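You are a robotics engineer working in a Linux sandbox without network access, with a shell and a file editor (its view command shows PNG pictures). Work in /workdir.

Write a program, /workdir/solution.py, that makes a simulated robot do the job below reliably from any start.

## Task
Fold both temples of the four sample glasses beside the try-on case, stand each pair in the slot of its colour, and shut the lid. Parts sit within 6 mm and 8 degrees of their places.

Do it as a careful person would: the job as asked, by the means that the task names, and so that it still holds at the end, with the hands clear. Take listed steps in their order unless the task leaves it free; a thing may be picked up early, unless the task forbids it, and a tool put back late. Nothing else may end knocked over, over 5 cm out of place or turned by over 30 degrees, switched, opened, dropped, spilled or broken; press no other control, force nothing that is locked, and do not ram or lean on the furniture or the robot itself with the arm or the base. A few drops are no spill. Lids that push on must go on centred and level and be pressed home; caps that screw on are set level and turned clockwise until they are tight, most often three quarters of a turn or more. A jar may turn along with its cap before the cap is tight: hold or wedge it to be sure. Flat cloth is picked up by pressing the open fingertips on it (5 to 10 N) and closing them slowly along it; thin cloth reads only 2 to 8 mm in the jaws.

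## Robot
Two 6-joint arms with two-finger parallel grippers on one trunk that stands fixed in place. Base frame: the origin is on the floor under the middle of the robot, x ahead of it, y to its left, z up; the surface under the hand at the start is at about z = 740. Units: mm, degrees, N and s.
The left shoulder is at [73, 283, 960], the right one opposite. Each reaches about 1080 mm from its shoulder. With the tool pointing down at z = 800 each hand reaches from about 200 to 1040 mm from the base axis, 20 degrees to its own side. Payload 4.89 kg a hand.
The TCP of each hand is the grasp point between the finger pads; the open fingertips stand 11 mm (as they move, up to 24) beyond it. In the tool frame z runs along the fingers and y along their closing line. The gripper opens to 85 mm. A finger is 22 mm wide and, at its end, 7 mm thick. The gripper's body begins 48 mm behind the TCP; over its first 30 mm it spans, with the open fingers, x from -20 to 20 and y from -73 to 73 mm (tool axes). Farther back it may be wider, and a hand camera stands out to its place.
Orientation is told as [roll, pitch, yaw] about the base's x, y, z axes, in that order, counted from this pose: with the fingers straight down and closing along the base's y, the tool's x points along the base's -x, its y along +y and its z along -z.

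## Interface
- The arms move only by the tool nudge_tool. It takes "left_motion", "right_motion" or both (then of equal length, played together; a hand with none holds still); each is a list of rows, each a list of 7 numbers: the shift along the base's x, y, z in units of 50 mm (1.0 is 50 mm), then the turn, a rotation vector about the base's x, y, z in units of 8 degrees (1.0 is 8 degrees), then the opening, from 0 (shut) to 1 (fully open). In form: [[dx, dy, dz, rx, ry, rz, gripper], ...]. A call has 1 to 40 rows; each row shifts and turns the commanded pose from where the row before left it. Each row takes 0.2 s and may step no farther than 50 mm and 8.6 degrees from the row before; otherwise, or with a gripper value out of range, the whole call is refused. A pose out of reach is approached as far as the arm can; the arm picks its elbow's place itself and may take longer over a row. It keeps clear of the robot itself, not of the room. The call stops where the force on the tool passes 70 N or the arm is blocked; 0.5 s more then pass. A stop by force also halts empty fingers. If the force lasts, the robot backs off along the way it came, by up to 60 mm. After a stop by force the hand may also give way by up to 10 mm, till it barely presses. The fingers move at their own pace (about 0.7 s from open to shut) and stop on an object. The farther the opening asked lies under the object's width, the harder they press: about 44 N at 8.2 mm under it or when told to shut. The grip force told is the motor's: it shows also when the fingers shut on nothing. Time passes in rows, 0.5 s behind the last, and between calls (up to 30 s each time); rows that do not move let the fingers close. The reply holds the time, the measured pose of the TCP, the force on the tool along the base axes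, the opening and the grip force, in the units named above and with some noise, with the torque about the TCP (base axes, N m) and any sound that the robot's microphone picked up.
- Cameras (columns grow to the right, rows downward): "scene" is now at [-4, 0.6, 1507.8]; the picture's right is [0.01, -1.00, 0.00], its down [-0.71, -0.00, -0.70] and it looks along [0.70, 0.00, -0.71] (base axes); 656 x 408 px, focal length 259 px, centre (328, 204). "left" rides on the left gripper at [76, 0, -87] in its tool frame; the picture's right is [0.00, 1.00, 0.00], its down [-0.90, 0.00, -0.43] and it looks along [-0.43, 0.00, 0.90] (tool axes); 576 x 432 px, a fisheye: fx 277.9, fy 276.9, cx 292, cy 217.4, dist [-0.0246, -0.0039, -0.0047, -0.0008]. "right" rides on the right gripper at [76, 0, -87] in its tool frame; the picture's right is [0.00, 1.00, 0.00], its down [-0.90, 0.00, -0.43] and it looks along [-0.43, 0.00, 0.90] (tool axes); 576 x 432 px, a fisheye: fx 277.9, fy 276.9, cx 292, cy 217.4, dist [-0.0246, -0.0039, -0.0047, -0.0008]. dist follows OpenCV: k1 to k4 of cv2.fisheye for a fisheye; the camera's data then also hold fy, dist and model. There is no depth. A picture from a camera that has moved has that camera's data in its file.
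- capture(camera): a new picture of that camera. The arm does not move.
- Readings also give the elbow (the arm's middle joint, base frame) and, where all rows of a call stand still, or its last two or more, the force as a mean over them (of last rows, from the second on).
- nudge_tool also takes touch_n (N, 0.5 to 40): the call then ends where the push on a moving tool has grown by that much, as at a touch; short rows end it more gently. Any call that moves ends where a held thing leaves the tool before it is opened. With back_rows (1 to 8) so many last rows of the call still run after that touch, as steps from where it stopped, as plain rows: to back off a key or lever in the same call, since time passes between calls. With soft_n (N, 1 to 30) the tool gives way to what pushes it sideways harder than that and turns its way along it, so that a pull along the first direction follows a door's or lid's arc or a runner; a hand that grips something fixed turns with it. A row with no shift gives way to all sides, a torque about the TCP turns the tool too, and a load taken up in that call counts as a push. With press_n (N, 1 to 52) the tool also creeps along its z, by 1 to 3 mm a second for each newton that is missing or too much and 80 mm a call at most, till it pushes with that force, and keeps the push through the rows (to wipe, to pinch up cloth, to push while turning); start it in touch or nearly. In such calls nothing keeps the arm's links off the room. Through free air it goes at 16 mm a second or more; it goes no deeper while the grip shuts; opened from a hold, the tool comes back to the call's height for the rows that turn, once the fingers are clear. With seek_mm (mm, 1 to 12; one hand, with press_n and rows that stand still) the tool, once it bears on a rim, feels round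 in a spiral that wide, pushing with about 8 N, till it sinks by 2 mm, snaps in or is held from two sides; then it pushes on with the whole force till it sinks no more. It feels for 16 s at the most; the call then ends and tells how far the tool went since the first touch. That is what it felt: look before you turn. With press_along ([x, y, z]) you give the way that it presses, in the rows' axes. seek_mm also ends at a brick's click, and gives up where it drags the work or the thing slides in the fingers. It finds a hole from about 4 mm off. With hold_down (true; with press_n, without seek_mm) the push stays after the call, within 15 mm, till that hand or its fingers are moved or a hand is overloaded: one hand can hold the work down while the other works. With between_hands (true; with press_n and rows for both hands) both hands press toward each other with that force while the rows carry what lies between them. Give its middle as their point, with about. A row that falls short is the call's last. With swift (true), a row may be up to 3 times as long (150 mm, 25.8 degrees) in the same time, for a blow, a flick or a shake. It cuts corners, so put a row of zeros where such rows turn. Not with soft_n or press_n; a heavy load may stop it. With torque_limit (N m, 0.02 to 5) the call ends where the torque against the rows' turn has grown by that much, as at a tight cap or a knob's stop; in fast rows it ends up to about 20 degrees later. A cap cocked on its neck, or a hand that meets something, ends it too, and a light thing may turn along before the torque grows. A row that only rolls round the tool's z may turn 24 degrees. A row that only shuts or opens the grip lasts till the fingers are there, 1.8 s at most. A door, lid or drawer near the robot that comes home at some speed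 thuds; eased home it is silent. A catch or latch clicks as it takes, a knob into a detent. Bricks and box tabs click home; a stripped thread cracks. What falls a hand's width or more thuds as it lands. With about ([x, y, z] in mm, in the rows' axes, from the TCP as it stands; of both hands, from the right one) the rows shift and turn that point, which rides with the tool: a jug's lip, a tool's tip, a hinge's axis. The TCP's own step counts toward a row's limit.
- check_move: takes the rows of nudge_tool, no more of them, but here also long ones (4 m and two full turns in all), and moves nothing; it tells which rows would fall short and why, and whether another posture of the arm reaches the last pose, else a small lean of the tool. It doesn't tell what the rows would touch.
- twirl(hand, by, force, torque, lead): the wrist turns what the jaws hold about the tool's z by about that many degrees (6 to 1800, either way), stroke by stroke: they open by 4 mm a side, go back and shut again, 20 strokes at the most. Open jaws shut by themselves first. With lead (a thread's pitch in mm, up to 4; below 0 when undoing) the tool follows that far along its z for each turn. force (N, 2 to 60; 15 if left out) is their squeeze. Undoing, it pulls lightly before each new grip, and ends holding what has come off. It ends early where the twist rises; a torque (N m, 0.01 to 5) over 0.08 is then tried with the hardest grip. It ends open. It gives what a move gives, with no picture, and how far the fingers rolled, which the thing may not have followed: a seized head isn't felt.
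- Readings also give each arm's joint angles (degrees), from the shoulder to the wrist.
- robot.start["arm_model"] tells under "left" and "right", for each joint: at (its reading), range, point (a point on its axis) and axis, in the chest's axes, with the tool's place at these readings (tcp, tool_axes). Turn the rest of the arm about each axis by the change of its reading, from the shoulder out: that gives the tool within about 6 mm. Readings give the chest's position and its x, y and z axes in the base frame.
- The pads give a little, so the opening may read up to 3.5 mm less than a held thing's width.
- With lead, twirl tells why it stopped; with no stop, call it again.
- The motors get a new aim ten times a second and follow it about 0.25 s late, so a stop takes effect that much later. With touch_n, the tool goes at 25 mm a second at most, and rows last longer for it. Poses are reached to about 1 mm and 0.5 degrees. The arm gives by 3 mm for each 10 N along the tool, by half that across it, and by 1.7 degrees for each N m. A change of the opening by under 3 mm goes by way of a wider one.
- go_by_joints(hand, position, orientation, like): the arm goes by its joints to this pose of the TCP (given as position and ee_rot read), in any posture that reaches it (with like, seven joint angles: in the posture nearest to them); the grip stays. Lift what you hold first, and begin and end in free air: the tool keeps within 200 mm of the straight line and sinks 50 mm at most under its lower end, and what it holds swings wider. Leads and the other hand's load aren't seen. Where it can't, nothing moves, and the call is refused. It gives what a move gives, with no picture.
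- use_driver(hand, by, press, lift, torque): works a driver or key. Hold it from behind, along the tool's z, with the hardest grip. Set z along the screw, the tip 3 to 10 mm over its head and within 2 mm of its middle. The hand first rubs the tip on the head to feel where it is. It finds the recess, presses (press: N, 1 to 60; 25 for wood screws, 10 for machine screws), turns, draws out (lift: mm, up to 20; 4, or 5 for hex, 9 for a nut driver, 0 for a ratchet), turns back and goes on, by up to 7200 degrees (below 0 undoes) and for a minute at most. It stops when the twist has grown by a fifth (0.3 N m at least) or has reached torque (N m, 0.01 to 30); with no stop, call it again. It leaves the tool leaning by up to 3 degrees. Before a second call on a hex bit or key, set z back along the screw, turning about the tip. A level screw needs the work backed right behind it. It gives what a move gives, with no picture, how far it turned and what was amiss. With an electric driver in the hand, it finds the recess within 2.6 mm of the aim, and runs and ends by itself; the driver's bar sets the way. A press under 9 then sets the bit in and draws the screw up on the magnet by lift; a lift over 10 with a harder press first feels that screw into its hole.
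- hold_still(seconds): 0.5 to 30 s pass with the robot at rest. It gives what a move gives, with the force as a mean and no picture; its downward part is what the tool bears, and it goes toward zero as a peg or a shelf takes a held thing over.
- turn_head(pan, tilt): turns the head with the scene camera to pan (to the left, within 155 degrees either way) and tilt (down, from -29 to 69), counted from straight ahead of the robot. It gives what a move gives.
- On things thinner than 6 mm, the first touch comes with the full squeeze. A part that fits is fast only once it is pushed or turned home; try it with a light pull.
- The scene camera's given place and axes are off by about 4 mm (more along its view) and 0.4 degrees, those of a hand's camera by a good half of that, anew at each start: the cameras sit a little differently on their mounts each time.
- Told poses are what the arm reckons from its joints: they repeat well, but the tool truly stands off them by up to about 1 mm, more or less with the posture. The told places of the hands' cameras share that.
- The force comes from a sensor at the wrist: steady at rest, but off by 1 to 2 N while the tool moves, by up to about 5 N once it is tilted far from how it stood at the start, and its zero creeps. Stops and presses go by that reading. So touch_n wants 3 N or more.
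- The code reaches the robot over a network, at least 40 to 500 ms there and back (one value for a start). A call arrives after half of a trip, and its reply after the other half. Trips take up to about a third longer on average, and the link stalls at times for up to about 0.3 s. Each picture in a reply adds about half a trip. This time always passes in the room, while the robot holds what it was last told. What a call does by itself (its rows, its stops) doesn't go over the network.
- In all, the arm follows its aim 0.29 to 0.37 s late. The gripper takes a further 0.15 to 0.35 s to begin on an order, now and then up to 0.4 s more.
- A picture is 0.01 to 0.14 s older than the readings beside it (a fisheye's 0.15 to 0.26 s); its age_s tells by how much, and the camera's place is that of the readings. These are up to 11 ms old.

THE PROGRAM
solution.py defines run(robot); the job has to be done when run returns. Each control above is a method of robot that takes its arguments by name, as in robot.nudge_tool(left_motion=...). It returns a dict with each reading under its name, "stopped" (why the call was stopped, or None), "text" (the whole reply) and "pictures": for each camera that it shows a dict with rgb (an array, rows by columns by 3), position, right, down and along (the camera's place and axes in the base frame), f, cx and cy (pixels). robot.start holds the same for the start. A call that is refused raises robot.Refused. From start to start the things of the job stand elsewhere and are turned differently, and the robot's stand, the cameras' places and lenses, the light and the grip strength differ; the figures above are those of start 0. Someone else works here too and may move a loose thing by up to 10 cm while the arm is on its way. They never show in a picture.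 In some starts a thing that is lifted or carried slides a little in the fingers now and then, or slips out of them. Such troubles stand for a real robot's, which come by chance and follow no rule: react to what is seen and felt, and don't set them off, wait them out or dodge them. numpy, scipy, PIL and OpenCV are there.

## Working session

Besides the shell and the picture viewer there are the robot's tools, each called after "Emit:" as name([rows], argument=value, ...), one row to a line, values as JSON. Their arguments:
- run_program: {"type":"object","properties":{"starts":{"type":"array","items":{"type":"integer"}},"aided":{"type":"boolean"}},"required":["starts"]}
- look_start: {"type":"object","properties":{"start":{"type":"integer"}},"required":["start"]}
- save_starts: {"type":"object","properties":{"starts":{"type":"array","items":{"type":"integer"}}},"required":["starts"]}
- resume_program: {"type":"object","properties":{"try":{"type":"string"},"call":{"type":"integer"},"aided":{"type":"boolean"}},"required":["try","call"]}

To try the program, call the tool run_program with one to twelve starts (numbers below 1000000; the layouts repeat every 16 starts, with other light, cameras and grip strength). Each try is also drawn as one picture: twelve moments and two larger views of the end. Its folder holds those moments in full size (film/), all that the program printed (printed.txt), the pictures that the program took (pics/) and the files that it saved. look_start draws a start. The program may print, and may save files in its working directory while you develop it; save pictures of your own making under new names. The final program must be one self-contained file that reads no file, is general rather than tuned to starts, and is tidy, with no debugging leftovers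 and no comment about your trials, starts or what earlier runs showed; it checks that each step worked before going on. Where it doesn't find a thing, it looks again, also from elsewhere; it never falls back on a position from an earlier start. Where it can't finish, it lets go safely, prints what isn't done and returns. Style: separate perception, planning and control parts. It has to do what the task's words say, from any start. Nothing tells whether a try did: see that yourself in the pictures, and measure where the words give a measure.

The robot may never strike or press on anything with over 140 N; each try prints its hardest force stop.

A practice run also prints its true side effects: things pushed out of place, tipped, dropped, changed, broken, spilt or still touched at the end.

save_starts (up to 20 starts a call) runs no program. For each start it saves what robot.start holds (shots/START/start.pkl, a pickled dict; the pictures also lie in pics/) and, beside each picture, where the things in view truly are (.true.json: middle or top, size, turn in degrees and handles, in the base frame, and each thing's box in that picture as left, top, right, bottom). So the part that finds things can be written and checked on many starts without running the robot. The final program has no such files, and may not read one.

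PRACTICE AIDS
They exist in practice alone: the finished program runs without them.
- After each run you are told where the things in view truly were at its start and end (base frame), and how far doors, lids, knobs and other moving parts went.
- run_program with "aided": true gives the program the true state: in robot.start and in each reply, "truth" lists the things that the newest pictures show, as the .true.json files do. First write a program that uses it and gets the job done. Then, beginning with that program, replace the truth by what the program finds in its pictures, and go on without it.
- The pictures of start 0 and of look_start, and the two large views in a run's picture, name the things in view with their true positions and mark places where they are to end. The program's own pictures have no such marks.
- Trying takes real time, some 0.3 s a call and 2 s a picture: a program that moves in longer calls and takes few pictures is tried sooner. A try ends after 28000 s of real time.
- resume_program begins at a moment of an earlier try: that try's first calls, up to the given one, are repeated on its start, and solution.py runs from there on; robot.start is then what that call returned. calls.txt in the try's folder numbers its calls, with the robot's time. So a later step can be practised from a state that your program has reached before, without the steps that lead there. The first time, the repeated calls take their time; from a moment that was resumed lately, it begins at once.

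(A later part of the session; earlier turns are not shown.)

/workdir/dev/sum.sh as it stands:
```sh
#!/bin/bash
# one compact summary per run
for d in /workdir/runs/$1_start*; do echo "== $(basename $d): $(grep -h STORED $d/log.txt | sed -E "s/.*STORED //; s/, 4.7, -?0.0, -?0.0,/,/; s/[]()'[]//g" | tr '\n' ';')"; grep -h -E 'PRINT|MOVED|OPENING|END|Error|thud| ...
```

Emit:
run_program(starts=[7,13,14,15,16,17,18,19,20,24], aided=true)

```text
start 7: the program ran to its end; ended at 647 s after 228 calls; force stops 0; side effects: none; picture: runs/015_start7/film.png
truly, at the start (base frame, mm): try-on case middle [694.0, -10.0, 753.0], turned -93.0 degrees; sample glasses middle [907.0, -95.0, 758.0], turned 157.0 degrees; sample glasses middle [626.0, 168.0, 758.0], turned -1.0 degrees; sample glasses middle [681.0, -231.0, 758.0], turned -130.0 degrees; sample glasses middle [900.0, 155.0, 758.0], turned -8.0 degrees; teal right temple middle [691.0, -330.0, 747.0], turned to -0.0 degrees (shut 0.0, open 89.0); yellow left temple middle [557.0, 241.0, 747.0], turned to 0.0 degrees (shut 0.0, open 89.0); edging block middle [608.0, -450.0, 756.0], turned -90.0 degrees; edging block middle [563.0, -450.0, 756.0], turned -90.0 degrees; job ticket middle [695.0, -462.0, 773.0], turned -90.0 degrees; edging block middle [653.0, -450.0, 756.0], turned -90.0 degrees; thumb nut middle [577.0, 435.0, 747.0], turned -90.0 degrees; yellow right temple middle [697.0, 238.0, 747.0], turned to 0.0 degrees (shut 0.0, open 89.0); job ticket middle [765.0, -462.0, 773.0], turned -90.0 degrees; tinted blank middle [578.0, -527.0, 764.0], turned -55.0 degrees; blank board middle [673.0, -493.0, 750.0], turned -90.0 degrees
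truly, at the end (base frame, mm): try-on case middle [694.0, -10.0, 753.0], turned -93.0 degrees; sample glasses middle [697.0, 65.0, 763.0], turned 177.0 degrees; sample glasses middle [694.0, 12.0, 763.0], turned -3.0 degrees; sample glasses middle [693.0, -31.0, 763.0], turned 176.0 degrees; sample glasses middle [688.0, -85.0, 763.0], turned -4.0 degrees; edging block middle [563.0, -450.0, 756.0], turned -90.0 degrees; thumb nut middle [577.0, 435.0, 747.0], turned -90.0 degrees; tinted blank middle [578.0, -527.0, 764.0], turned -55.0 degrees; edging block middle [608.0, -450.0, 756.0], turned -90.0 degrees; edging block middle [653.0, -450.0, 756.0], turned -90.0 degrees; telescope bridge middle [614.0, 515.0, 753.0], turned -90.0 degrees; tinted blank middle [663.0, -527.0, 764.0], turned -115.0 degrees; job ticket middle [695.0, -462.0, 773.0], turned -90.0 degrees; marker arm middle [599.0, 605.0, 750.0], turned -90.0 degrees; blank board middle [673.0, -493.0, 750.0], turned -90.0 degrees; job ticket middle [765.0, -462.0, 773.0], turned -90.0 degrees
truly, parts that move: teal right temple turns from 0 (shut) to 89 (open) degrees: -0 at the start, -0 to 85.2 on the way, 85.2 at the end; yellow left temple turns from 0 (shut) to 89 (open) degrees: 0 at the start, 0 to 85.2 on the way, 85.2 at the end; yellow right temple turns from 0 (shut) to 89 (open) degrees: 0 at the start, 0 to 89 on the way, 89 at the end; purple left temple turns from 0 (shut) to 89 (open) degrees: 0 at the start, 0 to 85.2 on the way, 85.2 at the end; try-on case lid turns from 0 (shut) to 112 (open) degrees: 112 at the start, -0 to 112 on the way, -0 at the end; purple right temple turns from 0 (shut) to 89 (open) degrees: 0 at the start, 0 to 89 on the way, 89 at the end; teal left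 temple turns from 0 (shut) to 89 (open) degrees: -0 at the start, -0 to 89 on the way, 89 at the end; red right temple turns from 0 (shut) to 89 (open) degrees: 0 at the start, 0 to 89 on the way, 89 at the end
All four pairs are stored and the lid is shut.

start 13: the program ran to its end; ended at 541 s after 225 calls; force stops 0; side effects: none; picture: runs/015_start13/film.png
truly, at the start (base frame, mm): try-on case middle [626.0, 63.0, 753.0], turned -114.0 degrees; sample glasses middle [753.0, -132.0, 758.0], turned -160.0 degrees; sample glasses middle [550.0, 235.0, 758.0], turned -7.0 degrees; sample glasses middle [583.0, -136.0, 758.0], turned 175.0 degrees; sample glasses middle [848.0, 141.0, 758.0], turned -16.0 degrees; teal right temple middle [508.0, -201.0, 747.0], turned to -0.0 degrees (shut 0.0, open 89.0); yellow left temple middle [489.0, 314.0, 747.0], turned to 0.0 degrees (shut 0.0, open 89.0); teal left temple middle [647.0, -213.0, 747.0], turned to -0.0 degrees (shut 0.0, open 89.0); yellow right temple middle [628.0, 297.0, 747.0], turned to 0.0 degrees (shut 0.0, open 89.0); try-on case lid middle [755.0, 5.0, 842.0], turned to 112.0 degrees (shut 0.0, open 112.0); red right temple middle [712.0, -223.0, 747.0], turned to 0.0 degrees (shut 0.0, open 89.0); thumb nut middle [527.0, 485.0, 747.0], turned -90.0 degrees; edging block middle [558.0, -400.0, 756.0], turned -90.0 degrees; edging block middle [513.0, -400.0, 756.0], turned -90.0 degrees; edging block middle [603.0, -400.0, 756.0], turned -90.0 degrees; job ticket middle [645.0, -412.0, 773.0], turned -90.0 degrees
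truly, at the end (base frame, mm): try-on case middle [626.0, 63.0, 753.0], turned -114.0 degrees; tinted blank middle [528.0, -477.0, 764.0], turned -55.0 degrees; edging block middle [513.0, -400.0, 756.0], turned -90.0 degrees; thumb nut middle [527.0, 485.0, 747.0], turned -90.0 degrees; edging block middle [558.0, -400.0, 756.0], turned -90.0 degrees; edging block middle [603.0, -400.0, 756.0], turned -90.0 degrees; tinted blank middle [613.0, -477.0, 764.0], turned -115.0 degrees; job ticket middle [645.0, -412.0, 773.0], turned -90.0 degrees; blank board middle [623.0, -443.0, 750.0], turned -90.0 degrees; telescope bridge middle [564.0, 565.0, 753.0], turned -90.0 degrees; tinted blank middle [698.0, -477.0, 764.0], turned -30.0 degrees; job ticket middle [715.0, -412.0, 773.0], turned -90.0 degrees; marker arm middle [549.0, 655.0, 750.0], turned -90.0 degrees; eye shade middle [697.0, 500.0, 747.0], turned -90.0 degrees; job ticket middle [750.0, -412.0, 773.0], turned -90.0 degrees; eyepiece middle [702.0, 575.0, 756.0], turned -90.0 degrees
truly, parts that move: teal right temple turns from 0 (shut) to 89 (open) degrees: -0 at the start, -0 to 89 on the way, 89 at the end; yellow left temple turns from 0 (shut) to 89 (open) degrees: 0 at the start, 0 to 85.2 on the way, 85.2 at the end; teal left temple turns from 0 (shut) to 89 (open) degrees: -0 at the start, -0 to 85.2 on the way, 85.2 at the end; yellow right temple turns from 0 (shut) to 89 (open) degrees: 0 at the start, 0 to 89 on the way, 89 at the end; try-on case lid turns from 0 (shut) to 112 (open) degrees: 112 at the start, -0 to 112 on the way, -0 at the end; red right temple turns from 0 (shut) to 89 (open) degrees: 0 at the start, 0 to 85.2 on the way, 85.2 at the end; purple left temple turns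 from 0 (shut) to 89 (open) degrees: 0 at the start, 0 to 85.2 on the way, 85.2 at the end; purple right temple turns from 0 (shut) to 89 (open) degrees: 0 at the start, 0 to 89 on the way, 89 at the end
All four pairs are stored and the lid is shut.

start 14: the program ran to its end; ended at 555 s after 213 calls; force stops 0; side effects: none; picture: runs/015_start14/film.png
truly, at the start (base frame, mm): try-on case middle [736.0, -44.0, 753.0], turned -108.0 degrees; sample glasses middle [800.0, -265.0, 758.0], turned -150.0 degrees; sample glasses middle [607.0, 123.0, 758.0], turned -4.0 degrees; sample glasses middle [643.0, -219.0, 758.0], turned 178.0 degrees; sample glasses middle [791.0, 126.0, 758.0], turned -9.0 degrees; yellow left temple middle [543.0, 199.0, 747.0], turned to 0.0 degrees (shut 0.0, open 89.0); yellow right temple middle [682.0, 189.0, 747.0], turned to 0.0 degrees (shut 0.0, open 89.0); teal right temple middle [571.0, -289.0, 747.0], turned to 0.0 degrees (shut 0.0, open 89.0); purple left temple middle [733.0, 208.0, 747.0], turned to 0.0 degrees (shut 0.0, open 89.0); teal left temple middle [711.0, -293.0, 747.0], turned to 0.0 degrees (shut 0.0, open 89.0); thumb nut middle [577.0, 385.0, 747.0], turned -90.0 degrees; edging block middle [563.0, -500.0, 756.0], turned -90.0 degrees; edging block middle [608.0, -500.0, 756.0], turned -90.0 degrees; red right temple middle [775.0, -362.0, 747.0], turned to -0.0 degrees (shut 0.0, open 89.0); edging block middle [653.0, -500.0, 756.0], turned -90.0 degrees; job ticket middle [695.0, -512.0, 773.0], turned -90.0 degrees
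truly, at the end (base frame, mm): try-on case middle [736.0, -44.0, 753.0], turned -108.0 degrees; sample glasses middle [757.0, 28.0, 763.0], turned 162.0 degrees; sample glasses middle [742.0, -22.0, 763.0], turned -18.0 degrees; sample glasses middle [727.0, -64.0, 763.0], turned 162.0 degrees; sample glasses middle [711.0, -114.0, 763.0], turned -18.0 degrees; edging block middle [563.0, -500.0, 756.0], turned -90.0 degrees; thumb nut middle [577.0, 385.0, 747.0], turned -90.0 degrees; edging block middle [608.0, -500.0, 756.0], turned -90.0 degrees; tinted blank middle [578.0, -577.0, 764.0], turned -55.0 degrees; telescope bridge middle [614.0, 465.0, 753.0], turned -90.0 degrees; marker arm middle [599.0, 555.0, 750.0], turned -90.0 degrees; edging block middle [653.0, -500.0, 756.0], turned -90.0 degrees; job ticket middle [695.0, -512.0, 773.0], turned -90.0 degrees; tinted blank middle [663.0, -577.0, 764.0], turned -115.0 degrees; blank board middle [673.0, -543.0, 750.0], turned -90.0 degrees; eyepiece middle [752.0, 475.0, 756.0], turned -90.0 degrees
truly, parts that move: yellow left temple turns from 0 (shut) to 89 (open) degrees: 0 at the start, 0 to 85.2 on the way, 85.2 at the end; yellow right temple turns from 0 (shut) to 89 (open) degrees: 0 at the start, 0 to 89 on the way, 89 at the end; teal right temple turns from 0 (shut) to 89 (open) degrees: 0 at the start, 0 to 85.2 on the way, 85.2 at the end; purple left temple turns from 0 (shut) to 89 (open) degrees: 0 at the start, 0 to 85.2 on the way, 85.2 at the end; teal left temple turns from 0 (shut) to 89 (open) degrees: 0 at the start, 0 to 89 on the way, 89 at the end; red right temple turns from 0 (shut) to 89 (open) degrees: -0 at the start, -0 to 85.2 on the way, 85.2 at the end; purple right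 temple turns from 0 (shut) to 89 (open) degrees: 0 at the start, 0 to 89 on the way, 89 at the end; try-on case lid turns from 0 (shut) to 112 (open) degrees: 112 at the start, -0 to 112 on the way, -0 at the end
All four pairs are stored and the lid is shut.

start 15: the program ran to its end; ended at 576 s after 224 calls; force stops 0; side effects: none; picture: runs/015_start15/film.png
truly, at the start (base frame, mm): try-on case middle [705.0, -73.0, 753.0], turned -86.0 degrees; sample glasses middle [863.0, -336.0, 758.0], turned -150.0 degrees; sample glasses middle [645.0, 120.0, 758.0], turned -37.0 degrees; sample glasses middle [673.0, -255.0, 758.0], turned 163.0 degrees; sample glasses middle [911.0, 88.0, 758.0], turned 11.0 degrees; teal right temple middle [585.0, -303.0, 747.0], turned to 0.0 degrees (shut 0.0, open 89.0); teal left temple middle [719.0, -344.0, 747.0], turned to 0.0 degrees (shut 0.0, open 89.0); edging block middle [613.0, -500.0, 756.0], turned -90.0 degrees; edging block middle [658.0, -500.0, 756.0], turned -90.0 degrees; yellow left temple middle [631.0, 219.0, 747.0], turned to -0.0 degrees (shut 0.0, open 89.0); edging block middle [703.0, -500.0, 756.0], turned -90.0 degrees; job ticket middle [745.0, -512.0, 773.0], turned -90.0 degrees; yellow right temple middle [743.0, 136.0, 747.0], turned to -0.0 degrees (shut 0.0, open 89.0); red right temple middle [838.0, -433.0, 747.0], turned to -0.0 degrees (shut 0.0, open 89.0); try-on case lid middle [847.0, -62.0, 842.0], turned to 112.0 degrees (shut 0.0, open 112.0); tinted blank middle [628.0, -577.0, 764.0], turned -55.0 degrees
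truly, at the end (base frame, mm): try-on case middle [705.0, -73.0, 753.0], turned -86.0 degrees; sample glasses middle [697.0, 1.0, 763.0], turned -176.0 degrees; sample glasses middle [701.0, -52.0, 763.0], turned 5.0 degrees; sample glasses middle [706.0, -100.0, 763.0], turned 4.0 degrees; sample glasses middle [708.0, -148.0, 763.0], turned 5.0 degrees; edging block middle [613.0, -500.0, 756.0], turned -90.0 degrees; thumb nut middle [627.0, 385.0, 747.0], turned -90.0 degrees; edging block middle [658.0, -500.0, 756.0], turned -90.0 degrees; tinted blank middle [628.0, -577.0, 764.0], turned -55.0 degrees; marker arm middle [649.0, 555.0, 750.0], turned -90.0 degrees; telescope bridge middle [664.0, 465.0, 753.0], turned -90.0 degrees; edging block middle [703.0, -500.0, 756.0], turned -90.0 degrees; job ticket middle [745.0, -512.0, 773.0], turned -90.0 degrees; tinted blank middle [713.0, -577.0, 764.0], turned -115.0 degrees; blank board middle [723.0, -543.0, 750.0], turned -90.0 degrees; eyepiece middle [802.0, 475.0, 756.0], turned -90.0 degrees
truly, parts that move: teal right temple turns from 0 (shut) to 89 (open) degrees: 0 at the start, 0 to 89 on the way, 89 at the end; teal left temple turns from 0 (shut) to 89 (open) degrees: 0 at the start, 0 to 85.2 on the way, 85.2 at the end; yellow left temple turns from 0 (shut) to 89 (open) degrees: -0 at the start, -0 to 85.2 on the way, 85.2 at the end; yellow right temple turns from 0 (shut) to 89 (open) degrees: -0 at the start, -0 to 89 on the way, 89 at the end; red right temple turns from 0 (shut) to 89 (open) degrees: -0 at the start, -0 to 85.3 on the way, 85.2 at the end; try-on case lid turns from 0 (shut) to 112 (open) degrees: 112 at the start, -0 to 112 on the way, -0 at the end; purple left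 temple turns from 0 (shut) to 89 (open) degrees: 0 at the start, 0 to 89 on the way, 89 at the end; purple right temple turns from 0 (shut) to 89 (open) degrees: 0 at the start, 0 to 85.2 on the way, 85.2 at the end
All four pairs are stored and the lid is shut.

start 16: the program ran to its end; ended at 588 s after 242 calls; force stops 0; side effects: none; picture: runs/015_start16/film.png
truly, at the start (base frame, mm): try-on case middle [791.0, 64.0, 753.0], turned -79.0 degrees; sample glasses middle [876.0, -120.0, 758.0], turned 166.0 degrees; sample glasses middle [686.0, 278.0, 758.0], turned 19.0 degrees; sample glasses middle [655.0, -142.0, 758.0], turned 142.0 degrees; sample glasses middle [888.0, 237.0, 758.0], turned 7.0 degrees; yellow right temple middle [729.0, 369.0, 747.0], turned to 0.0 degrees (shut 0.0, open 89.0); teal right temple middle [555.0, -155.0, 747.0], turned to 0.0 degrees (shut 0.0, open 89.0); yellow left temple middle [597.0, 322.0, 747.0], turned to 0.0 degrees (shut 0.0, open 89.0); purple left temple middle [810.0, 300.0, 747.0], turned to 0.0 degrees (shut 0.0, open 89.0); teal left temple middle [665.0, -242.0, 747.0], turned to 0.0 degrees (shut 0.0, open 89.0); thumb nut middle [627.0, 485.0, 747.0], turned -90.0 degrees; eye shade middle [797.0, 500.0, 747.0], turned -90.0 degrees; edging block middle [613.0, -400.0, 756.0], turned -90.0 degrees; telescope bridge middle [664.0, 565.0, 753.0], turned -90.0 degrees; edging block middle [658.0, -400.0, 756.0], turned -90.0 degrees; eyepiece middle [802.0, 575.0, 756.0], turned -90.0 degrees
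truly, at the end (base frame, mm): try-on case middle [791.0, 64.0, 753.0], turned -79.0 degrees; edging block middle [613.0, -400.0, 756.0], turned -90.0 degrees; tinted blank middle [628.0, -477.0, 764.0], turned -55.0 degrees; thumb nut middle [627.0, 485.0, 747.0], turned -90.0 degrees; edging block middle [658.0, -400.0, 756.0], turned -90.0 degrees; edging block middle [703.0, -400.0, 756.0], turned -90.0 degrees; tinted blank middle [713.0, -477.0, 764.0], turned -115.0 degrees; job ticket middle [745.0, -412.0, 773.0], turned -90.0 degrees; telescope bridge middle [664.0, 565.0, 753.0], turned -90.0 degrees; blank board middle [723.0, -443.0, 750.0], turned -90.0 degrees; marker arm middle [649.0, 655.0, 750.0], turned -90.0 degrees; tinted blank middle [798.0, -477.0, 764.0], turned -30.0 degrees; job ticket middle [815.0, -412.0, 773.0], turned -90.0 degrees
truly, parts that move: yellow right temple turns from 0 (shut) to 89 (open) degrees: 0 at the start, 0 to 85.2 on the way, 85.2 at the end; teal right temple turns from 0 (shut) to 89 (open) degrees: 0 at the start, 0 to 89 on the way, 89 at the end; yellow left temple turns from 0 (shut) to 89 (open) degrees: 0 at the start, 0 to 89 on the way, 89 at the end; purple left temple turns from 0 (shut) to 89 (open) degrees: 0 at the start, 0 to 85.2 on the way, 85.2 at the end; teal left temple turns from 0 (shut) to 89 (open) degrees: 0 at the start, 0 to 85.2 on the way, 85.2 at the end; try-on case lid turns from 0 (shut) to 112 (open) degrees: 112 at the start, -0 to 112 on the way, -0 at the end; purple right temple turns from 0 (shut) to 89 (open) degrees: 0 at the start, 0 to 89 on the way, 89 at the end; red right temple turns from 0 (shut) to 89 (open) degrees: 0 at the start, 0 to 85.2 on the way, 85.2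 at the end
Trouble: the left hand didn't arrive: stopped in row 9 (left hand): the held thing left the tool; the commanded pose is now the measured one.
Trouble: the right hand didn't arrive: stopped in row 9 (right hand): the held thing left the tool; the commanded pose is now the measured one.
All four pairs are stored and the lid is shut.

start 17: the program ran to its end; ended at 579 s after 224 calls; force stops 0; side effects: none; picture: runs/015_start17/film.png
truly, at the start (base frame, mm): try-on case middle [680.0, 58.0, 753.0], turned -73.0 degrees; sample glasses middle [831.0, -146.0, 758.0], turned -155.0 degrees; sample glasses middle [591.0, 273.0, 758.0], turned -35.0 degrees; sample glasses middle [606.0, -160.0, 758.0], turned -163.0 degrees; sample glasses middle [862.0, 206.0, 758.0], turned 0.0 degrees; teal left temple middle [694.0, -208.0, 747.0], turned to 0.0 degrees (shut 0.0, open 89.0); teal right temple middle [561.0, -250.0, 747.0], turned to 0.0 degrees (shut 0.0, open 89.0); yellow right temple middle [689.0, 291.0, 747.0], turned to -0.0 degrees (shut 0.0, open 89.0); yellow left temple middle [574.0, 371.0, 747.0], turned to -0.0 degrees (shut 0.0, open 89.0); try-on case lid middle [816.0, 99.0, 842.0], turned to 112.0 degrees (shut 0.0, open 112.0); red right temple middle [797.0, -240.0, 747.0], turned to 0.0 degrees (shut 0.0, open 89.0); purple left temple middle [792.0, 278.0, 747.0], turned to 0.0 degrees (shut 0.0, open 89.0); job ticket middle [695.0, -412.0, 773.0], turned -90.0 degrees; edging block middle [608.0, -400.0, 756.0], turned -90.0 degrees; edging block middle [653.0, -400.0, 756.0], turned -90.0 degrees; thumb nut middle [577.0, 485.0, 747.0], turned -90.0 degrees
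truly, at the end (base frame, mm): try-on case middle [680.0, 58.0, 753.0], turned -73.0 degrees; edging block middle [563.0, -400.0, 756.0], turned -90.0 degrees; tinted blank middle [578.0, -477.0, 764.0], turned -55.0 degrees; thumb nut middle [577.0, 485.0, 747.0], turned -90.0 degrees; edging block middle [608.0, -400.0, 756.0], turned -90.0 degrees; edging block middle [653.0, -400.0, 756.0], turned -90.0 degrees; tinted blank middle [663.0, -477.0, 764.0], turned -115.0 degrees; job ticket middle [695.0, -412.0, 773.0], turned -90.0 degrees; blank board middle [673.0, -443.0, 750.0], turned -90.0 degrees; telescope bridge middle [614.0, 565.0, 753.0], turned -90.0 degrees; marker arm middle [599.0, 655.0, 750.0], turned -90.0 degrees; tinted blank middle [748.0, -477.0, 764.0], turned -30.0 degrees; job ticket middle [765.0, -412.0, 773.0], turned -90.0 degrees; eye shade middle [747.0, 500.0, 747.0], turned -90.0 degrees; eyepiece middle [752.0, 575.0, 756.0], turned -90.0 degrees; job ticket middle [800.0, -412.0, 773.0], turned -90.0 degrees
truly, parts that move: teal left temple turns from 0 (shut) to 89 (open) degrees: 0 at the start, 0 to 89 on the way, 89 at the end; teal right temple turns from 0 (shut) to 89 (open) degrees: 0 at the start, 0 to 85.2 on the way, 85.2 at the end; yellow right temple turns from 0 (shut) to 89 (open) degrees: -0 at the start, -0 to 85.2 on the way, 85.2 at the end; yellow left temple turns from 0 (shut) to 89 (open) degrees: -0 at the start, -0 to 89 on the way, 89 at the end; try-on case lid turns from 0 (shut) to 112 (open) degrees: 112 at the start, -0 to 112 on the way, -0 at the end; red right temple turns from 0 (shut) to 89 (open) degrees: 0 at the start, 0 to 85.2 on the way, 85.2 at the end; purple left temple turns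 from 0 (shut) to 89 (open) degrees: 0 at the start, 0 to 85.2 on the way, 85.2 at the end; purple right temple turns from 0 (shut) to 89 (open) degrees: 0 at the start, 0 to 89 on the way, 89 at the end
All four pairs are stored and the lid is shut.

start 18: the program ran to its end; ended at 506 s after 205 calls; force stops 0; side effects: none; picture: runs/015_start18/film.png
truly, at the start (base frame, mm): try-on case middle [763.0, -144.0, 753.0], turned -109.0 degrees; sample glasses middle [828.0, -341.0, 758.0], turned -177.0 degrees; sample glasses middle [655.0, 4.0, 758.0], turned -1.0 degrees; sample glasses middle [649.0, -337.0, 758.0], turned 171.0 degrees; sample glasses middle [799.0, 90.0, 758.0], turned -20.0 degrees; yellow left temple middle [586.0, 77.0, 747.0], turned to -0.0 degrees (shut 0.0, open 89.0); teal right temple middle [569.0, -397.0, 747.0], turned to 0.0 degrees (shut 0.0, open 89.0); yellow right temple middle [726.0, 75.0, 747.0], turned to -0.0 degrees (shut 0.0, open 89.0); purple left temple middle [758.0, 181.0, 747.0], turned to 0.0 degrees (shut 0.0, open 89.0); thumb nut middle [627.0, 335.0, 747.0], turned -90.0 degrees; edging block middle [613.0, -550.0, 756.0], turned -90.0 degrees; teal left temple middle [707.0, -419.0, 747.0], turned to 0.0 degrees (shut 0.0, open 89.0); edging block middle [658.0, -550.0, 756.0], turned -90.0 degrees; red right temple middle [762.0, -416.0, 747.0], turned to 0.0 degrees (shut 0.0, open 89.0); edging block middle [703.0, -550.0, 756.0], turned -90.0 degrees; tinted blank middle [628.0, -627.0, 764.0], turned -55.0 degrees
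truly, at the end (base frame, mm): try-on case middle [763.0, -144.0, 753.0], turned -109.0 degrees; sample glasses middle [786.0, -72.0, 763.0], turned 160.0 degrees; sample glasses middle [769.0, -123.0, 763.0], turned -18.0 degrees; sample glasses middle [756.0, -164.0, 763.0], turned 161.0 degrees; sample glasses middle [737.0, -215.0, 763.0], turned -18.0 degrees; edging block middle [613.0, -550.0, 756.0], turned -90.0 degrees; thumb nut middle [627.0, 335.0, 747.0], turned -90.0 degrees; marker arm middle [649.0, 505.0, 750.0], turned -90.0 degrees; edging block middle [658.0, -550.0, 756.0], turned -90.0 degrees; telescope bridge middle [664.0, 415.0, 753.0], turned -90.0 degrees; tinted blank middle [628.0, -627.0, 764.0], turned -55.0 degrees; edging block middle [703.0, -550.0, 756.0], turned -90.0 degrees; job ticket middle [745.0, -562.0, 773.0], turned -90.0 degrees; tinted blank middle [713.0, -627.0, 764.0], turned -115.0 degrees; blank board middle [723.0, -593.0, 750.0], turned -90.0 degrees; eyepiece middle [802.0, 425.0, 756.0], turned -90.0 degrees
truly, parts that move: yellow left temple turns from 0 (shut) to 89 (open) degrees: -0 at the start, -0 to 85.3 on the way, 85.2 at the end; teal right temple turns from 0 (shut) to 89 (open) degrees: 0 at the start, 0 to 85.2 on the way, 85.2 at the end; yellow right temple turns from 0 (shut) to 89 (open) degrees: -0 at the start, -0 to 89 on the way, 89 at the end; purple left temple turns from 0 (shut) to 89 (open) degrees: 0 at the start, 0 to 85.2 on the way, 85 at the end; teal left temple turns from 0 (shut) to 89 (open) degrees: 0 at the start, 0 to 89 on the way, 89 at the end; red right temple turns from 0 (shut) to 89 (open) degrees: 0 at the start, 0 to 85.2 on the way, 85.2 at the end; purple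 right temple turns from 0 (shut) to 89 (open) degrees: 0 at the start, 0 to 89 on the way, 89 at the end; try-on case lid turns from 0 (shut) to 112 (open) degrees: 112 at the start, -0 to 112 on the way, -0 at the end
All four pairs are stored and the lid is shut.

start 19: the program ran to its end; ended at 559 s after 224 calls; force stops 0; side effects: none; picture: runs/015_start19/film.png
truly, at the start (base frame, mm): try-on case middle [819.0, -22.0, 753.0], turned -110.0 degrees; sample glasses middle [892.0, -204.0, 758.0], turned 174.0 degrees; sample glasses middle [699.0, 168.0, 758.0], turned 22.0 degrees; sample glasses middle [718.0, -281.0, 758.0], turned 147.0 degrees; sample glasses middle [918.0, 167.0, 758.0], turned -5.0 degrees; yellow left temple middle [607.0, 208.0, 747.0], turned to 0.0 degrees (shut 0.0, open 89.0); teal right temple middle [620.0, -303.0, 747.0], turned to 0.0 degrees (shut 0.0, open 89.0); yellow right temple middle [737.0, 261.0, 747.0], turned to 0.0 degrees (shut 0.0, open 89.0); teal left temple middle [738.0, -379.0, 747.0], turned to 0.0 degrees (shut 0.0, open 89.0); edging block middle [663.0, -500.0, 756.0], turned -90.0 degrees; edging block middle [708.0, -500.0, 756.0], turned -90.0 degrees; thumb nut middle [677.0, 385.0, 747.0], turned -90.0 degrees; edging block middle [753.0, -500.0, 756.0], turned -90.0 degrees; red right temple middle [815.0, -268.0, 747.0], turned to 0.0 degrees (shut 0.0, open 89.0); job ticket middle [795.0, -512.0, 773.0], turned -90.0 degrees; tinted blank middle [678.0, -577.0, 764.0], turned -55.0 degrees
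truly, at the end (base frame, mm): try-on case middle [819.0, -22.0, 753.0], turned -110.0 degrees; sample glasses middle [844.0, 48.0, 763.0], turned 159.0 degrees; sample glasses middle [829.0, 4.0, 763.0], turned 160.0 degrees; sample glasses middle [810.0, -47.0, 763.0], turned -21.0 degrees; sample glasses middle [793.0, -92.0, 763.0], turned -19.0 degrees; edging block middle [663.0, -500.0, 756.0], turned -90.0 degrees; thumb nut middle [677.0, 385.0, 747.0], turned -90.0 degrees; tinted blank middle [678.0, -577.0, 764.0], turned -55.0 degrees; edging block middle [708.0, -500.0, 756.0], turned -90.0 degrees; marker arm middle [699.0, 555.0, 750.0], turned -90.0 degrees; telescope bridge middle [714.0, 465.0, 753.0], turned -90.0 degrees; edging block middle [753.0, -500.0, 756.0], turned -90.0 degrees; tinted blank middle [763.0, -577.0, 764.0], turned -115.0 degrees; job ticket middle [795.0, -512.0, 773.0], turned -90.0 degrees; blank board middle [773.0, -543.0, 750.0], turned -90.0 degrees
truly, parts that move: yellow left temple turns from 0 (shut) to 89 (open) degrees: 0 at the start, 0 to 89 on the way, 89 at the end; teal right temple turns from 0 (shut) to 89 (open) degrees: 0 at the start, 0 to 89 on the way, 89 at the end; yellow right temple turns from 0 (shut) to 89 (open) degrees: 0 at the start, 0 to 85.2 on the way, 85.2 at the end; teal left temple turns from 0 (shut) to 89 (open) degrees: 0 at the start, 0 to 85.2 on the way, 85.2 at the end; red right temple turns from 0 (shut) to 89 (open) degrees: 0 at the start, 0 to 85.2 on the way, 85.2 at the end; purple left temple turns from 0 (shut) to 89 (open) degrees: 0 at the start, 0 to 85.2 on the way, 85.2 at the end; purple right temple turns from 0 (shut) to 89 (open) degrees: 0 at the start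, 0 to 89 on the way, 89 at the end; try-on case lid turns from 0 (shut) to 112 (open) degrees: 112 at the start, -0 to 112 on the way, -0 at the end
Trouble: the red pair isn't in the fingers.
All four pairs are stored and the lid is shut.

start 20: the program ran to its end; ended at 684 s after 250 calls; force stops 0; side effects: none; picture: runs/015_start20/film.png
truly, at the start (base frame, mm): try-on case middle [608.0, -75.0, 753.0], turned -88.0 degrees; sample glasses middle [840.0, -142.0, 758.0], turned 149.0 degrees; sample glasses middle [551.0, 120.0, 758.0], turned -16.0 degrees; sample glasses middle [597.0, -258.0, 758.0], turned 158.0 degrees; sample glasses middle [809.0, 12.0, 758.0], turned -50.0 degrees; yellow right temple middle [638.0, 169.0, 747.0], turned to 0.0 degrees (shut 0.0, open 89.0); yellow left temple middle [503.0, 208.0, 747.0], turned to 0.0 degrees (shut 0.0, open 89.0); teal left temple middle [635.0, -351.0, 747.0], turned to 0.0 degrees (shut 0.0, open 89.0); try-on case lid middle [750.0, -71.0, 842.0], turned to 112.0 degrees (shut 0.0, open 112.0); teal right temple middle [505.0, -298.0, 747.0], turned to 0.0 degrees (shut 0.0, open 89.0); job ticket middle [645.0, -512.0, 773.0], turned -90.0 degrees; job ticket middle [715.0, -512.0, 773.0], turned -90.0 degrees; edging block middle [603.0, -500.0, 756.0], turned -90.0 degrees; edging block middle [558.0, -500.0, 756.0], turned -90.0 degrees; job ticket middle [750.0, -512.0, 773.0], turned -90.0 degrees; purple left temple middle [818.0, 112.0, 747.0], turned to -0.0 degrees (shut 0.0, open 89.0)
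truly, at the end (base frame, mm): try-on case middle [608.0, -75.0, 753.0], turned -88.0 degrees; sample glasses middle [603.0, -6.0, 763.0], turned 2.0 degrees; sample glasses middle [606.0, -53.0, 763.0], turned 2.0 degrees; sample glasses middle [607.0, -103.0, 763.0], turned 2.0 degrees; sample glasses middle [609.0, -150.0, 763.0], turned 3.0 degrees; edging block middle [513.0, -500.0, 756.0], turned -90.0 degrees; thumb nut middle [527.0, 385.0, 747.0], turned -90.0 degrees; edging block middle [558.0, -500.0, 756.0], turned -90.0 degrees; telescope bridge middle [564.0, 465.0, 753.0], turned -90.0 degrees; tinted blank middle [528.0, -577.0, 764.0], turned -55.0 degrees; edging block middle [603.0, -500.0, 756.0], turned -90.0 degrees; marker arm middle [549.0, 555.0, 750.0], turned -90.0 degrees; job ticket middle [645.0, -512.0, 773.0], turned -90.0 degrees; tinted blank middle [613.0, -577.0, 764.0], turned -115.0 degrees; blank board middle [623.0, -543.0, 750.0], turned -90.0 degrees; eyepiece middle [702.0, 475.0, 756.0], turned -90.0 degrees
truly, parts that move: yellow right temple turns from 0 (shut) to 89 (open) degrees: 0 at the start, 0 to 89 on the way, 89 at the end; yellow left temple turns from 0 (shut) to 89 (open) degrees: 0 at the start, 0 to 85.2 on the way, 85.2 at the end; teal left temple turns from 0 (shut) to 89 (open) degrees: 0 at the start, 0 to 85.2 on the way, 85.2 at the end; try-on case lid turns from 0 (shut) to 112 (open) degrees: 112 at the start, -0 to 112 on the way, -0 at the end; teal right temple turns from 0 (shut) to 89 (open) degrees: 0 at the start, 0 to 89 on the way, 89 at the end; purple left temple turns from 0 (shut) to 89 (open) degrees: -0 at the start, -0 to 85.2 on the way, 85.2 at the end; purple right temple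 turns from 0 (shut) to 89 (open) degrees: -0 at the start, -0 to 89 on the way, 89 at the end; red left temple turns from 0 (shut) to 89 (open) degrees: 0 at the start, 0 to 85.2 on the way, 85.2 at the end
All four pairs are stored and the lid is shut.

start 24: the program ran to its end; ended at 488 s after 205 calls; force stops 0; side effects: none; picture: runs/015_start24/film.png
truly, at the start (base frame, mm): try-on case middle [670.0, 56.0, 753.0], turned -63.0 degrees; sample glasses middle [846.0, -125.0, 758.0], turned 170.0 degrees; sample glasses middle [578.0, 261.0, 758.0], turned 33.0 degrees; sample glasses middle [688.0, -183.0, 758.0], turned 174.0 degrees; sample glasses middle [731.0, 281.0, 758.0], turned 9.0 degrees; teal right temple middle [611.0, -246.0, 747.0], turned to 0.1 degrees (shut 0.0, open 89.0); yellow left temple middle [481.0, 283.0, 747.0], turned to 0.0 degrees (shut 0.0, open 89.0); teal left temple middle [750.0, -262.0, 747.0], turned to -0.0 degrees (shut 0.0, open 89.0); yellow right temple middle [598.0, 359.0, 747.0], turned to 0.0 degrees (shut 0.0, open 89.0); job ticket middle [645.0, -412.0, 773.0], turned -90.0 degrees; red right temple middle [765.0, -183.0, 747.0], turned to 0.4 degrees (shut 0.0, open 89.0); job ticket middle [715.0, -412.0, 773.0], turned -90.0 degrees; job ticket middle [750.0, -412.0, 773.0], turned -90.0 degrees; edging block middle [603.0, -400.0, 756.0], turned -90.0 degrees; purple left temple middle [651.0, 340.0, 747.0], turned to 0.0 degrees (shut 0.0, open 89.0); thumb nut middle [527.0, 485.0, 747.0], turned -90.0 degrees
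truly, at the end (base frame, mm): try-on case middle [670.0, 56.0, 753.0], turned -63.0 degrees; tinted blank middle [528.0, -477.0, 764.0], turned -55.0 degrees; edging block middle [513.0, -400.0, 756.0], turned -90.0 degrees; thumb nut middle [527.0, 485.0, 747.0], turned -90.0 degrees; edging block middle [558.0, -400.0, 756.0], turned -90.0 degrees; edging block middle [603.0, -400.0, 756.0], turned -90.0 degrees; tinted blank middle [613.0, -477.0, 764.0], turned -115.0 degrees; job ticket middle [645.0, -412.0, 773.0], turned -90.0 degrees; blank board middle [623.0, -443.0, 750.0], turned -90.0 degrees; telescope bridge middle [564.0, 565.0, 753.0], turned -90.0 degrees; tinted blank middle [698.0, -477.0, 764.0], turned -30.0 degrees; job ticket middle [715.0, -412.0, 773.0], turned -90.0 degrees; marker arm middle [549.0, 655.0, 750.0], turned -90.0 degrees; eye shade middle [697.0, 500.0, 747.0], turned -90.0 degrees; job ticket middle [750.0, -412.0, 773.0], turned -90.0 degrees; eyepiece middle [702.0, 575.0, 756.0], turned -90.0 degrees
truly, parts that move: teal right temple turns from 0 (shut) to 89 (open) degrees: 0.1 at the start, 0.1 to 85.2 on the way, 85.2 at the end; yellow left temple turns from 0 (shut) to 89 (open) degrees: 0 at the start, 0 to 89 on the way, 89 at the end; teal left temple turns from 0 (shut) to 89 (open) degrees: -0 at the start, -0 to 89 on the way, 89 at the end; yellow right temple turns from 0 (shut) to 89 (open) degrees: 0 at the start, 0 to 85.2 on the way, 85.2 at the end; red right temple turns from 0 (shut) to 89 (open) degrees: 0.4 at the start, 0.4 to 89 on the way, 89 at the end; purple left temple turns from 0 (shut) to 89 (open) degrees: 0 at the start, 0 to 85.2 on the way, 85.2 at the end; try-on case lid turns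 from 0 (shut) to 112 (open) degrees: 112 at the start, -0 to 112 on the way, -0 at the end; purple right temple turns from 0 (shut) to 89 (open) degrees: 0 at the start, 0 to 89 on the way, 89 at the end
All four pairs are stored and the lid is shut.
```

```bash
cd /workdir && dev/sum.sh 015 220
```

```text
== 015_start13: yellow, 0.5, 21.0, 0.3;teal, 0.6, -26.0, 0.7;red, -0.3, 74.3, 179.9;purple, -1.2, -76.1, -0.7;
[541s c225] PRINT All four pairs are stored and the lid is shut.
[541s c225] END {'red', 'teal', 'yellow', 'purple'} True cpu 61
== 015_start14: yellow, -1.1, 22.8, 0.1;teal, -2.4, -21.8, -179.9;purple, -2.1, -74.3, 0.5;red, -2.3, 75.0, 179.7;
[554s c213] PRINT All four pairs are stored and the lid is shut.
[554s c213] END {'purple', 'teal', 'red', 'yellow'} True cpu 56
== 015_start15: yellow, -2.5, 21.2, 0.7;teal, -0.9, -27.0, 0.3;red, -2.8, 74.4, -179.3;purple, -2.2, -75.0, 0.7;
[576s c224] PRINT All four pairs are stored and the lid is shut.
[576s c224] END {'red', 'purple', 'yellow', 'teal'} True cpu 61
== 015_start16: teal, -1.2, -27.3, 0.2;yellow, 0.4, 28.4, 179.3;red, -0.8, 74.5, 178.5;purple, -1.4, -75.1, -0.7;
[264s c108]    OPENING left 7.6 -> 0.0 28.6 [876.2, -120.2, 763.2] yaw 166.0 lean 0.2 folds [0.1, -0.2] rows 12 left
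[264s c108] PRINT Trouble: the left hand didn't arrive: stopped in row 9 (left hand): the held thing left the tool; the commanded pose is now the measured one.
[304s c126]    OPENING right 7.6 -> 0.0 27.5 [819.3, -107.0, 764.0] yaw 169.1 lean 0.2 folds [0.0, 1.3] rows 32 right
[304s c126] PRINT Trouble: the right hand didn't arrive: stopped in row 9 (right hand): the held thing left the tool; the commanded pose is now the measured one.
[588s c242] PRINT All four pairs are stored and the lid is shut.
[588s c242] END {'teal', 'purple', 'yellow', 'red'} True cpu 55
== 015_start17: yellow, -0.0, 27.2, 179.5;teal, -1.4, -21.5, 179.1;red, -1.5, 73.7, 179.5;purple, -0.0, -75.3, 0.4;
[579s c224] PRINT All four pairs are stored and the lid is shut.
[579s c224] END {'teal', 'purple', 'yellow', 'red'} True cpu 67
== 015_start18: teal, -0.1, -21.2, 179.9;yellow, -1.2, 21.8, 0.3;purple, -1.5, -75.6, 0.7;red, -1.7, 75.6, 179.3;
[506s c205] PRINT All four pairs are stored and the lid is shut.
[506s c205] END {'red', 'yellow', 'teal', 'purple'} True cpu 55
== 015_start19: yellow, 0.5, 27.9, -179.5;teal, 0.1, -26.6, -0.1;red, -0.4, 74.3, 178.6;purple, -0.5, -74.7, 0.9;
[263s c107]    OPENING right 7.8 -> 0.0 22.7 [891.5, -203.5, 740.1] yaw 174.5 lean 0.1 folds [0.8, -0.3] rows 5 right
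[263s c107] PRINT Trouble: the red pair isn't in the fingers.
[559s c224] PRINT All four pairs are stored and the lid is shut.
[559s c224] END {'red', 'teal', 'purple', 'yellow'} True cpu 52
== 015_start20: yellow, -1.2, 22.1, -0.3;teal, -2.0, -27.9, -0.3;purple, -1.6, -75.0, 0.6;red, -2.6, 69.1, 0.1;
[683s c250] PRINT All four pairs are stored and the lid is shut.
[683s c250] END {'red', 'purple', 'yellow', 'teal'} True cpu 94
== 015_start24: yellow, -0.7, 27.3, 179.6;teal, -2.0, -21.5, 179.2;purple, -2.4, -75.1, 0.5;red, -1.7, 73.8, -179.9;
[488s c205] PRINT All four pairs are stored and the lid is shut.
[488s c205] END {'yellow', 'teal', 'red', 'purple'} True cpu 45
== 015_start7: yellow, -1.2, 22.0, 0.4;teal, 0.1, -21.0, 179.2;purple, -2.1, -75.2, -0.8;red, -0.9, 75.1, -179.6;
[66s c19]    OPENING left 7.7 -> 7.0 27.8 [627.0, 166.6, 764.4] yaw -1.1 lean 0.4 folds [-0.3, -1.2] rows 28 left
[646s c228] PRINT All four pairs are stored and the lid is shut.
[646s c228] END {'purple', 'red', 'teal', 'yellow'} True cpu 69
```

```bash
cd /workdir
grep -n -E "MOVED|locate|OPENING|plan_" runs/015_start16/log.txt | cut -c1-200 | sed -n '5,30p'; (timeout 560 python3 plantest.py 0 1 2 3 4 5 6 7 > /tmp/p1.txt & timeout 560 python3 plantest.py 8 9 10 11 12 13 14 15 > /tmp/p2.txt; wait); cat /tmp/p1.txt /tmp/p2.txt | cut -c1-140
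```

```text
7:[11s c9] plan_storing teal right grip [-41.4, -1.3, 49.3] st [720.0, -145.0, 764.0] yaw 90 push 230 cost 317 0.5s
22:[135s c53] plan_storing yellow left grip [41.4, -1.3, 49.3] st [720.0, 255.0, 764.0] yaw 90 push 310 cost 291 0.8s
37:[241s c98] plan_storing red left grip [41.4, -1.3, 49.3] st [695.0, -70.0, 764.0] yaw 165 push 310 cost 422 1.4s
41:[264s c108]    OPENING left 7.6 -> 0.0 28.6 [876.2, -120.2, 763.2] yaw 166.0 lean 0.2 folds [0.1, -0.2] rows 12 left
45:[278s c116] locate red [819.4, -106.8, 740.0] yaw 168.3 lean 0.0 folds [-0.0, 1.9] 0.96 | true [0.3, 0.3, -0.3, 0.0, -0.0, 0.2] (0.3, 1.6) 3.8s
46:[278s c116] plan_storing red right grip [41.4, -1.3, 49.3] st [645.0, -195.0, 764.0] yaw -45 push 310 cost 600 1.3s
50:[304s c126]    OPENING right 7.6 -> 0.0 27.5 [819.3, -107.0, 764.0] yaw 169.1 lean 0.2 folds [0.0, 1.3] rows 32 right
54:[316s c134] locate red [808.2, -115.0, 740.0] yaw -170.8 lean 0.0 folds [2.8, 2.1] 0.95 | true [0.4, 0.9, -0.3, 0.0, -0.0, -0.2] (2.7, 2.2) 0.1s
55:[316s c134] plan_storing red left grip [38.5, -1.6, 48.5] st [695.0, -70.0, 764.0] yaw 165 push 310 cost 614 1.6s
68:[415s c178] plan_storing purple left grip [-41.4, -1.3, 49.3] st [645.0, 305.0, 764.0] yaw -150 push 230 cost 640 1.2s
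0 [ 545. 1105. -335.  450.] [791.  64.] 11
   teal   right grip[-41.  -1.  49.] h  -6 st [ 740. -140.  764.] yaw    90 push  230 cost   321 0.4s carry top 24
   yellow left  grip[41. -1. 49.] h-174 st [740. 260. 764.] yaw   105 push  310 cost   293 0.8s carry top 24
   red    left  grip[41. -1. 49.] h-174 st [ 765. -165.  764.] yaw    75 push  310 cost   463 1.7s carry top 24
   purple left  grip[-41.  -1.  49.] h  -6 st [ 590. -140.  764.] yaw   -90 push  245 cost   635 7.4s carry top 79
1 [ 495. 1055. -345.  445.] [680.  58.] 17
   yellow left  grip[41. -1. 49.] h-174 st [690. 300. 764.] yaw   105 push  310 cost   501 1.9s carry top 44
   teal   right grip[41. -1. 49.] h-174 st [ 565. -225.  764.] yaw   -60 push  310 cost   441 0.5s carry top 44
   red    right grip[41. -1. 49.] h-174 st [ 640. -225.  764.] yaw   -45 push  310 cost   566 1.0s carry top 24
   purple left  grip[72. 36. 26.] h -90 st [590. 200. 764.] yaw     0 push    0 cost     0 4.6s carry top 86
   purple right grip[-41.  -1.  49.] h  -6 st [590. 200. 764.] yaw     0 push  230 cost   412 3.7s carry top 24
2 [ 545. 1105. -485.  295.] [ 763. -143.] -19
   teal   left  grip[41. -1. 49.] h-174 st [ 640. -265.  804.] yaw  -180 push  310 cost   698 1.0s carry top 64
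   yellow right grip[-41.  -1.  49.] h  -6 st [640.  35. 764.] yaw     0 push  230 cost   441 0.8s carry top 24
   purple right grip[-41.  -1.  49.] h  -6 st [690.  10. 764.] yaw    15 push  230 cost   432 1.2s carry top 24
   red    right grip[41. -1. 49.] h-174 st [715.  10. 764.] yaw   -15 push  310 cost   522 5.8s carry top 80
3 [ 595. 1155. -435.  355.] [819. -22.] -20
   yellow left  grip[41. -1. 49.] h-174 st [790. 185. 764.] yaw    90 push  310 cost   331 0.9s carry top 44
   teal   right grip[-41.  -1.  49.] h  -6 st [ 765. -215.  764.] yaw    90 push  230 cost   303 0.3s carry top 24
   red    right grip[41. -1. 49.] h-174 st [665. 135. 804.] yaw   -60 push  310 cost   763 1.6s carry top 69
   purple left  grip[-41.  -1.  49.] h  -6 st [690. 235. 764.] yaw  -150 push  230 cost   593 1.6s carry top 52
4 [ 445. 1005. -435.  355.] [607. -76.] 2
   yellow left  grip[-41.  -1.  49.] h  -6 st [515. 185. 764.] yaw  -105 push  230 cost   445 0.4s carry top 24
   teal   right grip[-41.  -1.  49.] h  -6 st [ 640. -340.  764.] yaw    60 push  230 cost   374 1.0s carry top 40
   purple left  grip[-72.  36.  26.] h -90 st [490. 135. 764.] yaw   -75 push    0 cost     0 2.3s carry top 32
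   purple left  grip[-41.  -1.  49.] h  -6 st [490. 185. 764.] yaw  -105 push  230 cost   447 0.8s carry top 24
   red    right grip[-36.  -2.  47.] h  -6 st [ 515. -290.  764.] yaw  -105 push    0 cost     0 10.3s carry top 101
   red    right grip[-41.  -1.  49.] h  -6 st [590.  85. 764.] yaw    15 push  230 cost   444 3.9s carry top 73
5 [ 445. 1005. -395.  400.] [669. -33.] 47
   yellow left  grip[41. -1. 49.] h-174 st [615. 175. 764.] yaw    90 push  310 cost   400 0.5s carry top 24
   teal   right grip[41. -1. 49.] h-174 st [ 490. -225.  764.] yaw   -90 push  325 cost   428 0.4s carry top 35
   red    right grip[41. -1. 49.] h-174 st [ 490. -250.  764.] yaw   -75 push  310 cost   471 0.4s carry top 29
   purple left  grip[41. -1. 49.] h-174 st [665. 175. 764.] yaw    45 push  310 cost   513 1.1s carry top 40
6 [ 495. 1055. -387.  400.] [689.  33.] -17
   yellow right grip[-41.  -1.  49.] h  -6 st [640. 183. 804.] yaw    15 push  230 cost   606 0.7s carry top 64
   teal   right grip[-41.  -1.  49.] h  -6 st [ 665. -167.  764.] yaw    90 push  230 cost   353 0.4s carry top 24
   red    right grip[-72.  36.  26.] h -90 st [ 590. -117.  764.] yaw  -180 push    0 cost     0 1.3s carry top 44
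   red    right grip[-41.  -1.  49.] h  -6 st [ 665. -167.  764.] yaw    90 push  230 cost   469 0.9s carry top 24
   purple left  grip[-72.  45.  28.] h -90 st [540. 283. 764.] yaw  -105 push    0 cost     0 1.9s carry top 37
   purple left  grip[41. -1. 49.] h-174 st [665. -92. 764.] yaw   165 push  310 cost   398 2.3s carry top 47
7 [ 495. 1055. -390.  405.] [694. -10.] -3
   yellow left  grip[41. -1. 49.] h-174 st [665. 205. 764.] yaw    90 push  310 cost   378 0.4s carry top 24
   teal   right grip[41. -1. 49.] h-174 st [ 590. -295.  764.] yaw   -45 push  310 cost   442 0.3s carry top 44
   purple left  grip[-41.  -1.  49.] h  -6 st [565. 255. 764.] yaw  -120 push  230 cost   633 0.7s carry top 24
   red    right grip[72. 95. 28.] h -90 st [ 540. -270.  764.] yaw   -75 push    0 cost     0 1.7s carry top 37
   red    right grip[-41.  -1.  49.] h  -6 st [640. 130. 764.] yaw    15 push  230 cost   432 2.2s carry top 44
8 [ 445. 1005. -340.  445.] [670.  56.] 27
   yellow left  grip[41. -1. 49.] h-174 st [615. 255. 764.] yaw    90 push  310 cost   341 0.5s carry top 24
   teal   right grip[41. -1. 49.] h-174 st [ 565. -220.  764.] yaw   -60 push  310 cost   438 0.5s carry top 39
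   purple left  grip[-41.  -1.  49.] h  -6 st [515. 305. 764.] yaw  -120 push  230 cost   548 1.4s carry top 30
   red    left  grip[41. -1. 49.] h-174 st [ 640. -170.  764.] yaw    75 push  310 cost   518 1.5s carry top 24
9 [ 545. 1105. -495.  295.] [788. -79.] -7
   yellow left  grip[41. -1. 49.] h-174 st [715. 125. 764.] yaw    90 push  310 cost   315 0.8s carry top 24
   teal   right grip[41. -1. 49.] h-174 st [ 640. -325.  764.] yaw   -30 push  310 cost   542 0.9s carry top 44
   purple left  grip[-41.  -1.  49.] h  -6 st [640. 200. 764.] yaw  -135 push  230 cost   603 1.3s carry top 32
   red    right grip[41. -1. 49.] h-174 st [ 640. -325.  764.] yaw   -30 push  310 cost   645 1.5s carry top 28
10 [ 495. 1055. -445.  345.] [734. -53.] 7
   teal   left  grip[41. -1. 49.] h-174 st [ 590. -200.  764.] yaw  -180 push  295 cost   463 1.0s carry top 24
   yellow left  grip[-41.  -1.  49.] h  -6 st [540. 175. 764.] yaw  -105 push  230 cost   435 0.5s carry top 24
   red    right grip[-41.  -1.  49.] h  -6 st [ 740. -250.  764.] yaw    90 push  230 cost   394 2.1s carry top 24
   purple right grip[-41.  -1.  49.] h  -6 st [640.  75. 764.] yaw    15 push  230 cost   437 1.6s carry top 24
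11 [ 545. 1105. -340.  450.] [781.  41.] -8
   yellow left  grip[41. -1. 49.] h-174 st [715. 255. 764.] yaw    90 push  310 cost   306 0.6s carry top 24
   teal   right grip[-41.  -1.  49.] h  -6 st [ 715. -145.  764.] yaw    90 push  230 cost   328 0.6s carry top 24
   red    right grip[41. -1. 49.] h-174 st [ 640. -220.  764.] yaw   -45 push  310 cost   568 1.1s carry top 24
   purple left  grip[-41.  -1.  49.] h  -6 st [640. 305. 764.] yaw  -150 push  230 cost   580 1.4s carry top 39
12 [ 545. 1105. -340.  453.] [787.  13.] -15
   yellow left  grip[41. -1. 49.] h-174 st [715. 230. 764.] yaw    90 push  310 cost   338 0.7s carry top 24
   teal   right grip[-41.  -1.  49.] h  -6 st [ 715. -170.  764.] yaw    90 push  230 cost   375 1.8s carry top 24
   red    right grip[41. -1. 49.] h-174 st [640. 155. 764.] yaw   -30 push  310 cost   561 5.4s carry top 79
   purple left  grip[-41.  -1.  49.] h  -6 st [640. 280. 764.] yaw  -150 push  230 cost   629 2.4s carry top 52
13 [ 445. 1005. -340.  455.] [626.  63.] -24
   yellow right grip[-41.  -1.  49.] h  -6 st [540. 205. 764.] yaw     0 push  230 cost   380 0.8s carry top 24
   teal   right grip[-41.  -1.  49.] h  -6 st [ 615. -145.  764.] yaw    90 push  230 cost   389 0.8s carry top 24
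   red    left  grip[41. -1. 49.] h-174 st [590. -70. 764.] yaw   165 push  310 cost   460 1.8s carry top 30
   purple left  grip[34. -2. 49.] h   6 st [540. 230. 764.] yaw   -15 push    0 cost     0 3.5s carry top 32
   purple right grip[-41.  -1.  49.] h  -6 st [540. 205. 764.] yaw     0 push  230 cost   424 2.5s carry top 24
14 [ 495. 1055. -435.  355.] [736. -44.] -18
   yellow left  grip[-41.  -1.  49.] h  -6 st [540. 185. 764.] yaw  -105 push  230 cost   441 0.6s carry top 28
   teal   right grip[41. -1. 49.] h-174 st [ 590. -290.  764.] yaw   -30 push  310 cost   518 0.8s carry top 45
   purple right grip[-41.  -1.  49.] h  -6 st [715. 185. 764.] yaw   105 push  230 cost   471 1.1s carry top 24
   red    right grip[41. -1. 49.] h-174 st [ 590. -290.  764.] yaw   -30 push  310 cost   571 1.3s carry top 28
15 [ 545. 1105. -430.  355.] [705. -73.] 4
   yellow left  grip[-41.  -1.  49.] h  -6 st [615. 190. 764.] yaw  -120 push  230 cost   444 0.4s carry top 24
   teal   right grip[-41.  -1.  49.] h  -6 st [ 740. -335.  764.] yaw    60 push  230 cost   378 2.0s carry top 40
   red    right grip[41. -1. 49.] h-174 st [590. 115. 764.] yaw   -75 push  295 cost   553 6.0s carry top 61
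   purple left  grip[-72.  36.  26.] h -90 st [590. 115. 764.] yaw   -75 push    0 cost     0 1.5s carry top 29
   purple left  grip[-41.  -1.  49.] h  -6 st [615. 190. 764.] yaw  -120 push  230 cost   487 1.0s carry top 24
```

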